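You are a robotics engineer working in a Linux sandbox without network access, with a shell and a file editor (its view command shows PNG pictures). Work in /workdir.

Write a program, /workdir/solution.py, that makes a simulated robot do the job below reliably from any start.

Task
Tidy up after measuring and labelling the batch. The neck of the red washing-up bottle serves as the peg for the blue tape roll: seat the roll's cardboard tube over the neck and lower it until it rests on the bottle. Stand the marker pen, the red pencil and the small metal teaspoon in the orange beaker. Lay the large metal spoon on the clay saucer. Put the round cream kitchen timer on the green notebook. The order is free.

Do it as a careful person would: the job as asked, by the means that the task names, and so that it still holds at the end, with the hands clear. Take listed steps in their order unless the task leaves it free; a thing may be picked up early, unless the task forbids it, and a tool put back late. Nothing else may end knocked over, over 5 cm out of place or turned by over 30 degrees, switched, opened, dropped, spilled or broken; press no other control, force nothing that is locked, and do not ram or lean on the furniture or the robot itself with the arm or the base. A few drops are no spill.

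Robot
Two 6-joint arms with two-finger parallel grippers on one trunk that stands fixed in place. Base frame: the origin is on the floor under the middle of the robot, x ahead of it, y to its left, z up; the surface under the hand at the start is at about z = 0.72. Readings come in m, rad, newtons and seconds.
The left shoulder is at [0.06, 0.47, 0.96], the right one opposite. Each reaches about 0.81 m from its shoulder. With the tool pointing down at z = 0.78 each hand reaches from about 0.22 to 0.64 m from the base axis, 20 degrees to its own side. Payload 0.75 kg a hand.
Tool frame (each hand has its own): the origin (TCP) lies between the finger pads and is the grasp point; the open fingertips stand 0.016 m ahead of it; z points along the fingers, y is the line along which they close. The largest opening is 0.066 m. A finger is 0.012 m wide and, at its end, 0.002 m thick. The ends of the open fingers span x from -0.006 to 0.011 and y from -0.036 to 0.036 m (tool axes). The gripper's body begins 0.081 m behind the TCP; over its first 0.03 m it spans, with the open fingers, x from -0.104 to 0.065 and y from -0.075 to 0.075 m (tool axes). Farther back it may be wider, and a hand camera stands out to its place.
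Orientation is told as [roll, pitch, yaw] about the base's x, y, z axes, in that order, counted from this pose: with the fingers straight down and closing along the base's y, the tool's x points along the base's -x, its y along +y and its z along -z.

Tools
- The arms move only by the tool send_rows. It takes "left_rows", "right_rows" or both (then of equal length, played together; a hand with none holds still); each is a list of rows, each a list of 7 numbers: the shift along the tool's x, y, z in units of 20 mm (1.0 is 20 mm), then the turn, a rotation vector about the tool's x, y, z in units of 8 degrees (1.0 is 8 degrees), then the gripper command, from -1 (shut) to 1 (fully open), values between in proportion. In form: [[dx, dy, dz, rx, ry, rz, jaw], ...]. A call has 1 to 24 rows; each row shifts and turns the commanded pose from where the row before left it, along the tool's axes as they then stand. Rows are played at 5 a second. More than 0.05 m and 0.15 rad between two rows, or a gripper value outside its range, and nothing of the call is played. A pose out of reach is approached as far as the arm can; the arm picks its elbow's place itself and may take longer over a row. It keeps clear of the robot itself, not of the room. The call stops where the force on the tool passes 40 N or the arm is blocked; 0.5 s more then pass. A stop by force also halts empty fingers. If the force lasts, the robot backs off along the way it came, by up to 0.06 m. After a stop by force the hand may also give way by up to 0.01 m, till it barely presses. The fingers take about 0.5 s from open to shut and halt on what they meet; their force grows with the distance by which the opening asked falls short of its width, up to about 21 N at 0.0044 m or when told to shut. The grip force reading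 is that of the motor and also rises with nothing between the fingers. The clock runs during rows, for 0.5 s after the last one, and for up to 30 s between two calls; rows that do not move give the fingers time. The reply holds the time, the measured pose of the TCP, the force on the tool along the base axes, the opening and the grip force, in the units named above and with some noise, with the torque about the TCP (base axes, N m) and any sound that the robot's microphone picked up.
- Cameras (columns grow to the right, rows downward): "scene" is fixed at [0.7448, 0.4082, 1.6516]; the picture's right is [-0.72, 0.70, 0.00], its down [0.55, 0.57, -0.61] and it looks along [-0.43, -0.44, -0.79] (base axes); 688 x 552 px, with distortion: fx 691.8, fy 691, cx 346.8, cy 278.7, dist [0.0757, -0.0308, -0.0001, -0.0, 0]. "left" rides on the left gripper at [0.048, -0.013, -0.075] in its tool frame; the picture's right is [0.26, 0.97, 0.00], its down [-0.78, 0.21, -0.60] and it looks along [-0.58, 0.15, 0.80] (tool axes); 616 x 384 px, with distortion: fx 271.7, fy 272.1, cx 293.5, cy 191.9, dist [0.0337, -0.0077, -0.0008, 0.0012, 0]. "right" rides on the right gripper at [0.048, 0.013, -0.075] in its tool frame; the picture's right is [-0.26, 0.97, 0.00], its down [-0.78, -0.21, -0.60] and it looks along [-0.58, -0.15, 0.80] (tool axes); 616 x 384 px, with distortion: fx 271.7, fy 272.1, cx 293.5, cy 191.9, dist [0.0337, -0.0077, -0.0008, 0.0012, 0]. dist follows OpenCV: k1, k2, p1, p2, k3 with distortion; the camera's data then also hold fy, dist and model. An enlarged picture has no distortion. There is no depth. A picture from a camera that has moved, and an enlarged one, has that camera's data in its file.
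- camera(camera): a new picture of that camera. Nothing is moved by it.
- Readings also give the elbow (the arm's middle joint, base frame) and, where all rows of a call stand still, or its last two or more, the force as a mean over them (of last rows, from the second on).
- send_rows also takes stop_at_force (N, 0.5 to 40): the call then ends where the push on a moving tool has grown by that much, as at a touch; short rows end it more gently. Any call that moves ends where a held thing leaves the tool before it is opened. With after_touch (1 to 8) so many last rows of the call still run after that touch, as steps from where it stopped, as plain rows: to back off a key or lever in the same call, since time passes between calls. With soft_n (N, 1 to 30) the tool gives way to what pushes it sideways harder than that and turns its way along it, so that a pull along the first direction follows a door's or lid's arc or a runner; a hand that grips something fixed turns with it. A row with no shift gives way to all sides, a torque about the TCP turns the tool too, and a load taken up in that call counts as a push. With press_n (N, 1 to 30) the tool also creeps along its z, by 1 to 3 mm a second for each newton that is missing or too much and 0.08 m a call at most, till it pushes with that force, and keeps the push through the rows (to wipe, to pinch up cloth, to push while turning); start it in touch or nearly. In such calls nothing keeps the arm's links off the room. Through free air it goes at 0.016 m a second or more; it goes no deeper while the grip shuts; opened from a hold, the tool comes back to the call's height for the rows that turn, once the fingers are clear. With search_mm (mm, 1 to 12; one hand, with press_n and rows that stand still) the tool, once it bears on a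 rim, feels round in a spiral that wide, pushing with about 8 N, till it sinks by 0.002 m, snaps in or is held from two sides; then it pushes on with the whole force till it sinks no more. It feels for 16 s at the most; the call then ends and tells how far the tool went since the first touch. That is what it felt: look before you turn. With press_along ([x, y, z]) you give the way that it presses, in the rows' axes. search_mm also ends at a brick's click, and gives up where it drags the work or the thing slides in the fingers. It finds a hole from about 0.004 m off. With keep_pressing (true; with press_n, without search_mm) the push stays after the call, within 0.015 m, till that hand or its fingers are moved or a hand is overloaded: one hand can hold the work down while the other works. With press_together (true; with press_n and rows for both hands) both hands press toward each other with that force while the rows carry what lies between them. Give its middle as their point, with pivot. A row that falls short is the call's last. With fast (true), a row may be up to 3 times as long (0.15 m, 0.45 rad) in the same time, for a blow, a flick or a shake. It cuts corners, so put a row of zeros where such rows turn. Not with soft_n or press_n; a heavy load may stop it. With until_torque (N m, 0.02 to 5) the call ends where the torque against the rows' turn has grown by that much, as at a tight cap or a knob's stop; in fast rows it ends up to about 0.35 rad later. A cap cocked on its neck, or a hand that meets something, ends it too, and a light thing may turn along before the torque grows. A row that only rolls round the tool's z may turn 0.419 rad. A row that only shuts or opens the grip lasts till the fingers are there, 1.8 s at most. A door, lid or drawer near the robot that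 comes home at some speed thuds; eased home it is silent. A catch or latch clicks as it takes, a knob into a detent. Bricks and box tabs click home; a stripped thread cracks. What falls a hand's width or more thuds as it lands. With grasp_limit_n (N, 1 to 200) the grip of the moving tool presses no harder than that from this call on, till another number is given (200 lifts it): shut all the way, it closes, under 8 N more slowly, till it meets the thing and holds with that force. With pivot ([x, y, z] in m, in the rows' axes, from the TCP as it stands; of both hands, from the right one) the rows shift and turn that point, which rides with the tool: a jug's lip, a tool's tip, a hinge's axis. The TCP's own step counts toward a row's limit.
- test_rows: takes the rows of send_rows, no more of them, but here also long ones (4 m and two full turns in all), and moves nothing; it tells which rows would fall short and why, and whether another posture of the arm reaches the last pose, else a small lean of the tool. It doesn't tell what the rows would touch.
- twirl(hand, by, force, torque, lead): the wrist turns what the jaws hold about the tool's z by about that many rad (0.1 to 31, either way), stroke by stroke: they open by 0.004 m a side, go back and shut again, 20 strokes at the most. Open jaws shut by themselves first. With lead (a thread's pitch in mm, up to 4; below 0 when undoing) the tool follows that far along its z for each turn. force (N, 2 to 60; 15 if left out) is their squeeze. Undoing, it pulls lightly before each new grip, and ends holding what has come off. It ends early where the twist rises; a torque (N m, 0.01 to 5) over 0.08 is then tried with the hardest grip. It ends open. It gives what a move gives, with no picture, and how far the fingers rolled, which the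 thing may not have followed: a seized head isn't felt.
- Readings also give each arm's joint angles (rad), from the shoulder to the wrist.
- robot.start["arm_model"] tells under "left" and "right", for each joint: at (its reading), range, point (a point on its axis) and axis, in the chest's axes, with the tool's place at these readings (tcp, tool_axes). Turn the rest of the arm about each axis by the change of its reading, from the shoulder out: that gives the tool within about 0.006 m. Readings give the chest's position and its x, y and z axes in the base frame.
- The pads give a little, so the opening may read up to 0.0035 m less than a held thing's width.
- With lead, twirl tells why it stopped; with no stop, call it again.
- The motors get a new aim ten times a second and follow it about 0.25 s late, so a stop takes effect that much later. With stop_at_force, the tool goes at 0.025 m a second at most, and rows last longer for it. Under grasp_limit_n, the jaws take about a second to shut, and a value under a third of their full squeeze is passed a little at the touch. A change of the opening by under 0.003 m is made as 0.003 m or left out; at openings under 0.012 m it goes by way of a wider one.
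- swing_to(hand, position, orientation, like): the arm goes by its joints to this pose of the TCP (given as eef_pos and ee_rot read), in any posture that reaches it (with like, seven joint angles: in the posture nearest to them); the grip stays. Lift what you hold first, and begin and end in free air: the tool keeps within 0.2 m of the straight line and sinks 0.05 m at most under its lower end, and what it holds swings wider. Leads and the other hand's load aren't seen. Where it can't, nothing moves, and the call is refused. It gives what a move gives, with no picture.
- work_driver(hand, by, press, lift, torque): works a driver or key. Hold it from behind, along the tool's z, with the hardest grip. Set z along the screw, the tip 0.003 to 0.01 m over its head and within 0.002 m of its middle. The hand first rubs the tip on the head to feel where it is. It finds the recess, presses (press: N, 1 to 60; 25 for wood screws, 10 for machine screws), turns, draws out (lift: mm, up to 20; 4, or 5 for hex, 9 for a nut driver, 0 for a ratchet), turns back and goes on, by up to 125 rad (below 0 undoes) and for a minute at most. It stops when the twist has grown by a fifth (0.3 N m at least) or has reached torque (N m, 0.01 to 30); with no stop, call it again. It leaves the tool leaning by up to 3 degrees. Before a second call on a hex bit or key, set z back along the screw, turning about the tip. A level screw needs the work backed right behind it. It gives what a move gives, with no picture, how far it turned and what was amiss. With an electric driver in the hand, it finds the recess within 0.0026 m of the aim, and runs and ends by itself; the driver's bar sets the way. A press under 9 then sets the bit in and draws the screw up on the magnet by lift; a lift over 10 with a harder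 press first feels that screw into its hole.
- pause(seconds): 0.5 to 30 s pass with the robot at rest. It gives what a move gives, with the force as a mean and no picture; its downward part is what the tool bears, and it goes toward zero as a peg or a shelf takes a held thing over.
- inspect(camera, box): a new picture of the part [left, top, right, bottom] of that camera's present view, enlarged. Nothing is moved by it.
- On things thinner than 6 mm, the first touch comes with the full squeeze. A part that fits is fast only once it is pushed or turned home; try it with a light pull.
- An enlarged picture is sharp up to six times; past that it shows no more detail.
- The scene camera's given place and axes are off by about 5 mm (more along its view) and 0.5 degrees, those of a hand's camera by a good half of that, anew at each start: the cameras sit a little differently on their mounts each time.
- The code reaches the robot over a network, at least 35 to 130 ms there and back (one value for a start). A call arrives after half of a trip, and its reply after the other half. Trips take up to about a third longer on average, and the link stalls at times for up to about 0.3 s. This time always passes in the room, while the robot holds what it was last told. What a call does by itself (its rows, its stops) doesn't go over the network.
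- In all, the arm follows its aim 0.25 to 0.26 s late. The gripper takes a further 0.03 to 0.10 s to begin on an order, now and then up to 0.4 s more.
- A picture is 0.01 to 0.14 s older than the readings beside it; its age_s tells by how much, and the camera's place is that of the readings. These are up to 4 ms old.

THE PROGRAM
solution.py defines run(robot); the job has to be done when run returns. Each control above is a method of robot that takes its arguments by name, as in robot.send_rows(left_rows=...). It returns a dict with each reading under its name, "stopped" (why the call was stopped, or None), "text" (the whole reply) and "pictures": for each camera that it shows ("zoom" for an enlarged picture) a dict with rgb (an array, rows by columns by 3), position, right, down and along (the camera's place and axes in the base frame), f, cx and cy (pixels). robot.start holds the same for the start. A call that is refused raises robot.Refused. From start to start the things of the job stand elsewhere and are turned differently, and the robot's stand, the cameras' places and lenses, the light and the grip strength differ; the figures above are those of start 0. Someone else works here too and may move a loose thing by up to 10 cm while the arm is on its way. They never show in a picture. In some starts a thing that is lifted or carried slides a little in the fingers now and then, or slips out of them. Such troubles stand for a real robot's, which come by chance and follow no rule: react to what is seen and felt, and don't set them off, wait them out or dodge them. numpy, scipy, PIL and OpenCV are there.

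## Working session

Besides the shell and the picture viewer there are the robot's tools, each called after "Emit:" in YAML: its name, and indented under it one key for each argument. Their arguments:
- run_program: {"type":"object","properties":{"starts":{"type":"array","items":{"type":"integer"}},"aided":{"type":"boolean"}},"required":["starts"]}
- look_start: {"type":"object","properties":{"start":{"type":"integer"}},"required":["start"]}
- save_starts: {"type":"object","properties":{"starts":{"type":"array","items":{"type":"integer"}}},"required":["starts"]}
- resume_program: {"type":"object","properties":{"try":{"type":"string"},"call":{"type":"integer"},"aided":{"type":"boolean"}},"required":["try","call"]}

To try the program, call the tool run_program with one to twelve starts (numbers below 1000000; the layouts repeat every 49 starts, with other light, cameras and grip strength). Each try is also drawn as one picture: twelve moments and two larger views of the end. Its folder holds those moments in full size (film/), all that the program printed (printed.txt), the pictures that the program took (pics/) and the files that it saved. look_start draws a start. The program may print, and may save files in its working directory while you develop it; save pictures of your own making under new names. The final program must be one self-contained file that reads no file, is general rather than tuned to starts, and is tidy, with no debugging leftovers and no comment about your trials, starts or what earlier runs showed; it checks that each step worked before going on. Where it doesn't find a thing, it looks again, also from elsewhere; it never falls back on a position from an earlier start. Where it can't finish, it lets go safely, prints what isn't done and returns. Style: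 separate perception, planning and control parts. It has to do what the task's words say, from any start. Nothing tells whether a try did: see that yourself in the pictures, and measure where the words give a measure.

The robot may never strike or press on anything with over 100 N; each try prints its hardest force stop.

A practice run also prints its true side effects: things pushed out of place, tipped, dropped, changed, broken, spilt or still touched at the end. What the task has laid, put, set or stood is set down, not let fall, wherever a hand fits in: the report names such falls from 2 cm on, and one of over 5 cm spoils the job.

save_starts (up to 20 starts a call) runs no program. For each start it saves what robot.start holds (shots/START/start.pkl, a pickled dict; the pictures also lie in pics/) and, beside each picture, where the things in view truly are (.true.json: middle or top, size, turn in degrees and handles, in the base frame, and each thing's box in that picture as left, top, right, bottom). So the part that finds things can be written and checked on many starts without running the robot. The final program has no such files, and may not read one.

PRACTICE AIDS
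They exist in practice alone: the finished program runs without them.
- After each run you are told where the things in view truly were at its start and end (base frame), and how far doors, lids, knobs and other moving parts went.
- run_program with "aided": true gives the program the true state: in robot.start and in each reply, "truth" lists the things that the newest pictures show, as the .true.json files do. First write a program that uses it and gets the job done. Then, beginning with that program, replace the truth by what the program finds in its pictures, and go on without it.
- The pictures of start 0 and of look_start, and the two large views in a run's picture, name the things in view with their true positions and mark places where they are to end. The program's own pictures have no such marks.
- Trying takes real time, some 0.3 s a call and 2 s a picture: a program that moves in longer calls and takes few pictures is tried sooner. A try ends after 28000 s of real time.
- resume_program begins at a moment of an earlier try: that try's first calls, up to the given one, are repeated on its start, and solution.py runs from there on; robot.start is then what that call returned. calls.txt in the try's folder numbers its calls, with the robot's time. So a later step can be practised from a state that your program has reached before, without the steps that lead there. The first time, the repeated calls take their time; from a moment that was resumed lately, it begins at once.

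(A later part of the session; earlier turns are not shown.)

```bash
cd /workdir && cat dev/debug.py dev/lib.py dev/ed.py dev/show.py dev/par.sh dev/t21.py dev/t27.py dev/t28.py
```

```text
# ---------------- development hooks (not part of the final program)
import pickle,time,traceback
LOG=open('log.txt','w');DUMP=[];T0=time.time()
def log(*a): print('%4.0f'%(time.time()-T0),*a,file=LOG,flush=True)
NAMES={'bottle':'washing-up liquid','beaker':'orange beaker','timer':'kitchen timer','tape':'masking tape','saucer':'plant saucer','notebook':'notebook','marker':'marker pen','pencil':'pencil','spoon':'spoon','teaspoon':'teaspoon'}
def mm(v): return ','.join('%.1f'%(x*1000) for x in np.ravel(v))
class Spy:
    def __init__(s,r): s.r=r;s.start=r.start;s.Refused=r.Refused;s.n=0;s.truth={t['name']:t for t in r.start.get('truth',[])}
    def __getattr__(s,name):
        def f(**k):
            out=getattr(s.r,name)(**k);s.n+=1
            for t in out.get('truth',[]) or []: s.truth[t['name']]=t
            if out.get('stopped') or 'icrophone' in out.get('text',''): log('   call',s.n,name,'STOPPED',out.get('stopped'),[l[:150] for l in out['text'].split('\n') if 'icrophone' in l or 'sound' in l])
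            return out
        return f
def wrap_method(cls,name,after):
    old=getattr(cls,name)
    def new(self,*a,**k):
        before=dict(getattr(self,'poses',{}))
        try: r=old(self,*a,**k)
        except Exception as e: log('   !',name,type(e).__name__,e);raise
        after(self,r,before,*a,**k);return r
    setattr(cls,name,new)
LAST=[None]
_polish=polish
def polish(*a,**k):
    s=_polish(*a,**k)
    if LAST[0] is None or s.evidence>LAST[0].evidence: LAST[0]=s
    return s
def seen(kind):
    def after(w,r,before,name,views):
        s,LAST[0]=LAST[0],None
        if s is None: return
        d=displacement(w.shapes[name],before[name],w.poses[name]) if name in before else 9
        if kind!='track' or d>0.002 or s.fit<0.55 or name==FOCUS[0]:
            log('  ',kind,name,'fit %.2f shown %.1f'%(s.fit,s.shown),'at',mm(s.T[:3,3]-UP*TABLE),'yaw %.0f'%np.degrees(bearing(s.T[:3,0])),'moved %.1f'%(d*1000) if d<9 else '','DOUBT' if not w.knows(name) else '')
    return after
FOCUS=[None]
for kind in ('track','find','confirm'): wrap_method(World,kind,seen(kind))
_sih=search_in_hand
def search_in_hand(shape,views,tool,hold):
    s=_sih(shape,views,tool,hold);LAST[0]=None;tw=twist_between(hold,inverse(tool)@s.T)
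    log('   in hand fit %.2f shown %.1f'%(s.fit,s.shown),'shift',mm(tw[3:]),'swing %.1f'%np.degrees(tw[1]));return s
def pack(v):
    g=min(1,255/np.percentile(v.rgb[::4,::4],99.9))
    return dict(rgb=cv2.imencode('.jpg',np.clip(np.where(v.rgb>0,np.maximum(v.rgb*g,3),0),0,255).astype(np.uint8),[cv2.IMWRITE_JPEG_QUALITY,97,cv2.IMWRITE_JPEG_SAMPLING_FACTOR,cv2.IMWRITE_JPEG_SAMPLING_FACTOR_444])[1],T=v.T,focal=v.focal,centre=v.centre,lens=v.lens,source=v.source,mask=cv2.imencode('.png',(v.range>0).astype(np.uint8))[1])
def dumping(name):
    old=getattr(World,name)
    def new(w,views,*a):
        W=WORKER[0]
        DUMP.append(dict(kind=name,call=W.rig.robot.n,views=[pack(v) for v in views],poses=dict(w.poses),hosts=dict(w.hosts),doubted=set(w.doubted),held=W.held,hold=W.hold,truth=dict(W.rig.robot.truth),tools={a.side:a.pose for a in W.arms},focus=FOCUS[0]))
        log(' #%d'%(len(DUMP)-1),name,'call',W.rig.robot.n);old(w,views,*a);DUMP[-1]['after']=dict(w.poses)
    setattr(World,name,new)
dumping('glance');dumping('survey')
_cheapest=cheapest
def cheapest(planners,*a,**k):
    p=_cheapest(planners,*a,**k);FOCUS[0]=planners[0].chore.thing
    log('PLAN',planners[0].chore.thing,*((p.side,'%.1f'%p.cost,np.round(p.genes[:5],2)) if p else ['none']));return p
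def moved(kind):
    def after(w,r,b,chore,arm,*a):
        t=w.rig.robot.truth.get(NAMES[chore.thing],{})
        log('  ',kind,a[-1] if kind=='close_in' else '','call',w.rig.robot.n,'tcp',mm(arm.pose[:3,3]-UP*TABLE),'F',arm.reading('contact_force'),'w',mm(arm.opening),*(['miss',mm((inverse(arm.pose)@w.world.poses[chore.thing]@inverse(a[0].hold))[:3,3])] if kind=='close_in' else [t.get('centre'),t.get('tilt')]))
    return after
for kind in ('close_in','take','set_down'): wrap_method(Worker,kind,moved(kind))
wrap_method(Arm,'set_jaws',lambda a,r,b,o,**k: log('   jaws',mm(o),'->',mm(a.opening),'F',a.reading('contact_force'),'z',mm(a.pose[2,3]-TABLE)))
WORKER=[None];_init=Worker.__init__
def __init__(s,robot): WORKER[0]=s;_init(s,robot)
Worker.__init__=__init__
_run=run
def run(robot):
    try: _run(Spy(robot))
    except Exception: log(traceback.format_exc());raise
    finally: pickle.dump(DUMP,open('dump.pkl','wb'));log('end, calls',WORKER[0].rig.robot.n)
import glob
def load(pattern='p[0-9]*.py'):
    g={'__name__':'lib'}
    import sys,types
    m=types.ModuleType('sol');sys.modules['sol']=m
    for f in sorted(glob.glob('/workdir/src/'+pattern)):
        exec(compile(open(f).read(),f,'exec'),m.__dict__)
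    return m
S=load()
globals().update({k:v for k,v in S.__dict__.items() if not k.startswith('__')})
np.set_printoptions(precision=3,suppress=True,linewidth=220)
import pickle
class FakeRobot:
    def __init__(s,start): s.start=start
def load_log(run):
    d=pickle.load(open(f'/workdir/dev/data/{run}.pkl' if isinstance(run,int) else '/workdir/runs/%s/log.pkl'%run,'rb'))
    for e in d['trace']:
        if 'picture' in e and e['picture']['rgb'].ndim==1: e['picture']['rgb']=cv2.imdecode(e['picture']['rgb'],1)
    return d
from mont import mont
def calibrated(run,count=99):
    d=load_log(run);rig=Rig(FakeRobot(d['start']));cal=rig.calibration;cal.errors=d['errors']
    for a in rig.arms.values(): a.model=cal.model(a.side)
    views=[]
    for e in d['trace']:
        c=e.get('camera')
        if c is None or c=='full' or len(views)>=count: continue
        rig.reply=e['reply']
        v=View(e['picture'],cal.scene if c=='scene' else cal.camera(c,rig.arms[c].q));v.cam=c;v.about=e.get('about');v.reply=e['reply']
        views.append(rig.masked(v))
    return d,rig,views
def tpose(t,z=TABLE): return pose(turn(2,np.radians(t['yaw'])),[*t['centre'][:2],z])
def plane_img(v,T,ur,vr,res,ax=(0,1),off=0.0,step=0.01):
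    U,V=np.meshgrid(np.arange(ur[0],ur[1],res),np.arange(vr[1],vr[0],-res));P=np.zeros(U.shape+(3,))+off
    P[...,ax[0]]=U;P[...,ax[1]]=V
    im,seen=v.sample(v.rgb,apply(T,P.reshape(-1,3)).reshape(P.shape));im=im[...,::-1].copy()
    if step:
        from geo import grid
        grid(im,ur,vr,res,step)
    return im,seen.mean()
RUNS={0:'006_start0',1:'007_start1',2:'007_start2',3:'007_start3',4:'007_start4',5:'008_start5',**{k:'009_start%d'%k for k in range(6,10)},**{k:'010_start%d'%k for k in range(10,20)}}
def truths(d):
    """truth by name at start, and latest at each entry"""
    return {t['name']:t for t in d['start']['truth']}
NAMES={'bottle':'washing-up liquid','beaker':'orange beaker','timer':'kitchen timer','tape':'masking tape','saucer':'plant saucer','notebook':'notebook','marker':'marker pen','pencil':'pencil','spoon':'spoon','teaspoon':'teaspoon'}
def draw(v,shape,T,im=None,gap=0.0012):
    """edge elements coloured by their contrast"""
    if im is None: im=np.ascontiguousarray(np.clip(v.rgb[...,::-1],0,255).astype(np.uint8))
    at,tg,col,c2,fr,bk,sp,sl=np.moveaxis(shape.outline,1,0);sight=apply(inverse(T),v.eye[None])-at;n=unit(np.cross(tg,sight));r=(sl[:,0]+abs((n*sp).sum(1)))[:,None]
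    c,s=contrasts(v,shape.outline,T[None],gap)
    for p,ci,si in zip(v.project(apply(T,at+n*r)),c[0],s[0]):
        if si: cv2.circle(im,tuple((p*16).astype(int).tolist()),20,(0,255,0) if ci>0.5 else (0,255,255) if ci>0.1 else (255,0,255),-1,cv2.LINE_AA,4)
    return im
def crop(v,im,T,half=0.11,z=0.02,out=300):
    c=T[:3,3]+UP*z;p=v.project(c[None])[0];h=half*v.focal[0]/norm(c-v.eye);s=out/2/h
    return cv2.warpAffine(im,np.array([[s,0,out/2-p[0]*s],[0,s,out/2-p[1]*s]]),(out,out),flags=cv2.INTER_CUBIC if s>1 else cv2.INTER_AREA)
def true_pose(k,d,name): return pickle.load(open('/workdir/dev/gauge.pkl','rb'))[k]@tpose(truths(d)[NAMES[name]])
def load_dump(run):
    run=glob.glob('/workdir/runs/%s*'%run)[0] if isinstance(run,str) else run
    return pickle.load(open(run+'/dump.pkl','rb'))
def unpack(p):
    rgb=cv2.imdecode(p['rgb'],1);v=View(dict(rgb=rgb,f=p['focal'][0],fy=p['focal'][1],cx=p['centre'][0],cy=p['centre'][1],dist=p['lens']),p['T'],p['source'])
    v.range=cv2.imdecode(p['mask'],0).astype(np.float32)*9;return v
def world_of(e,after=False):
    w=World();w.poses=dict(e['after' if after else 'poses']);w.hosts=dict(e['hosts']);w.doubted=set(e['doubted']);w.unexplored=set();return w
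def plain(v): return np.ascontiguousarray(np.clip(v.rgb[...,::-1],0,255).astype(np.uint8))
def sub(f,a,b):
    f='/workdir/src/'+f if '/' not in f else f
    s=open(f).read();assert s.count(a)>=1,(f,a);open(f,'w').write(s.replace(a,b))
def between(f,a,b,new):
    """replace from the start of a up to (not including) b; b=None means the end"""
    f='/workdir/src/'+f if '/' not in f else f
    s=open(f).read();i=s.index(a);j=len(s) if b is None else s.index(b,i+1);open(f,'w').write(s[:i]+new+s[j:])
"""show.py run:dump:thing[:half[:p]] ...  -> m.png (p = plain, without outlines)"""
from lib import *
import sys
SH=all_shapes();ims=[];lab=[];C={}
for a in sys.argv[1:]:
    run,ns,name,*r=a.split(':')
    if run not in C: C[run]=load_dump(run)
    for n in map(int,ns.split(',')):
        e=C[run][n];P=e.get('after',e['poses']);T=P.get(name,e['poses'].get(name))
        for p in e['views'][:2]:
            v=unpack(p);im=plain(v)
            if len(r)<2:
                for m in [name]+[g for g,h in e['hosts'].items() if h==name]:
                    if m in P: draw(v,SH[m],P[m],im)
            hand=v.source[0]!='scene'
            ims.append(cv2.resize(im[:,116:500],(400,400)) if hand else crop(v,im,T,float(r[0]) if r else 0.11,SH[name].height*0.6,400));lab.append('%s#%d'%(run,n))
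mont(ims,'m.png',min(4,len(ims)),1,lab)
#!/bin/bash
# par.sh script : runs it on starts 0-9 and 10-19 side by side
export OMP_NUM_THREADS=1 OPENBLAS_NUM_THREADS=1
python $1 r1.pkl 0 1 2 3 4 5 6 7 8 9 > o1.txt 2>&1 &
python $1 r2.pkl 10 11 12 13 14 15 16 17 18 19 > o2.txt 2>&1
wait; cat o1.txt o2.txt
from lib import *
import sys,time
SH=all_shapes();R={}
for k in map(int,sys.argv[2:]):
    d,rig,views=calibrated(k);tr=truths(d);solids=[];line=[];t0=time.time()
    L=[v for v in views if v.cam=='left'][:8];Rr=[v for v in views if v.cam=='right'][:8]
    vs=[views[0]]+L+Rr;del views
    for name,sh in SH.items():
        spots=raster(*sh.region,0.004 if name in NAMES else 0.008).reshape(-1,3)
        s=search(sh,vs[:1] if name in NAMES else vs,vs,spots)
        if name in NAMES:
            T=true_pose(k,d,name);e=norm(s.T[:2,3]-T[:2,3])*1000;a=np.degrees(wrap((bearing(s.T[:3,0])-bearing(T[:3,0]))*2*np.pi/sh.turns))*sh.turns/2/np.pi if sh.turns else 0
            bad=e>4 or abs(a)>(3 if name!='bottle' else 12)
            line.append('%s %d'%(name[:3],s.fit*100)+(' !!%d,%d'%(e,a) if bad else ''))
        else: line.append('%s %d(%d,%d,%.1f)'%(name[:3],s.fit*100,s.T[0,3]*100,s.T[1,3]*100,s.shown))
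        R[k,name]=s
        if s.fit>0.45: vs=[v.blocked_by([corners_of(placed(sh.solids,s.T))]) for v in vs]
    print(k,*line,'%.0fs'%(time.time()-t0),flush=True)
pickle.dump({k:(s.T,s.evidence,s.shown) for k,s in R.items()},open(sys.argv[1],'wb'))
from lib import *
import sys,time
SH=all_shapes();R={**pickle.load(open('r1.pkl','rb')),**pickle.load(open('r2.pkl','rb'))} if 0 else pickle.load(open('found.pkl','rb'))
class W:
    shapes=SH
    def obstacles(s,side,without=()):
        P=[prism((0.95,0),TABLE,0.95,0.01,half=(0.2,1.0))]
        for n,T in s.poses.items():
            if n in without: continue
            P+=placed(SH[n].solids,T) if T[2,2]>0.98 else as_prisms(carried(T,SH[n].balls))
        return P
class A:
    def __init__(s,side): s.side=side;s.model=Kinematics([0.06,0.47 if side=='left' else -0.47,0.96])
for k in map(int,sys.argv[2:]):
    tr=truths(load_log(k));w=W();w.poses={n:tpose(tr[NAMES[n]]) if n in NAMES else R[k,n][0] for n in SH};out=[];t0=time.time()
    for c in all_chores():
        ps=[Planner(w,c,A(s)).best() for s in SIDES];p=min(ps,key=lambda p:p.cost)
        out.append('%s %4.1f/%4.1f'%(c.thing[:3],min(ps[0].cost,99),min(ps[1].cost,99))+('!' if p.cost>5 else ' '))
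        w.poses[c.thing]=A(p.side).model.forward(p.setting[-3])@p.hold
    print('%2d'%k,*out,'%.0fs'%(time.time()-t0),flush=True)
exec(open('t27.py').read().split('for k in map')[0])
k=int(sys.argv[1]);name=sys.argv[2]
tr=truths(load_log(k));w=W();w.poses={n:tpose(tr[NAMES[n]]) if n in NAMES else R[k,n][0] for n in SH}
for c in all_chores():
    ps=[Planner(w,c,A(s)).best() for s in SIDES];p=min(ps,key=lambda p:p.cost)
    if c.thing==name:
        for p in ps:
            P=Planner(w,c,A(p.side));hand=Space(p.side,P.model,P.around,c.loosened)
            print(p.side,p.cost,p.genes);print(p.taking);print(p.setting)
            print('take',replace(hand,opening=c.opening).clearance(p.taking,True)*1000,'set',hand.clearance(p.setting)*1000,'load',hand.gap(carried(P.model.forward(p.setting)@p.hold,P.load))*1000)
        break
    w.poses[c.thing]=A(p.side).model.forward(p.setting[-3])@p.hold
p=ps[0];P=Planner(w,c,A(p.side));f,b=hand_balls(p.side,c.loosened);B=carried(inverse(w.poses[c.host])@P.model.forward(p.setting[-3]),np.vstack([f,b]))
g=distance_to(SH[c.host].solids,B[:,:3])-B[:,3]
for i in np.argsort(g)[:6]: print(i,B[i]*1000,g[i]*1000)
```

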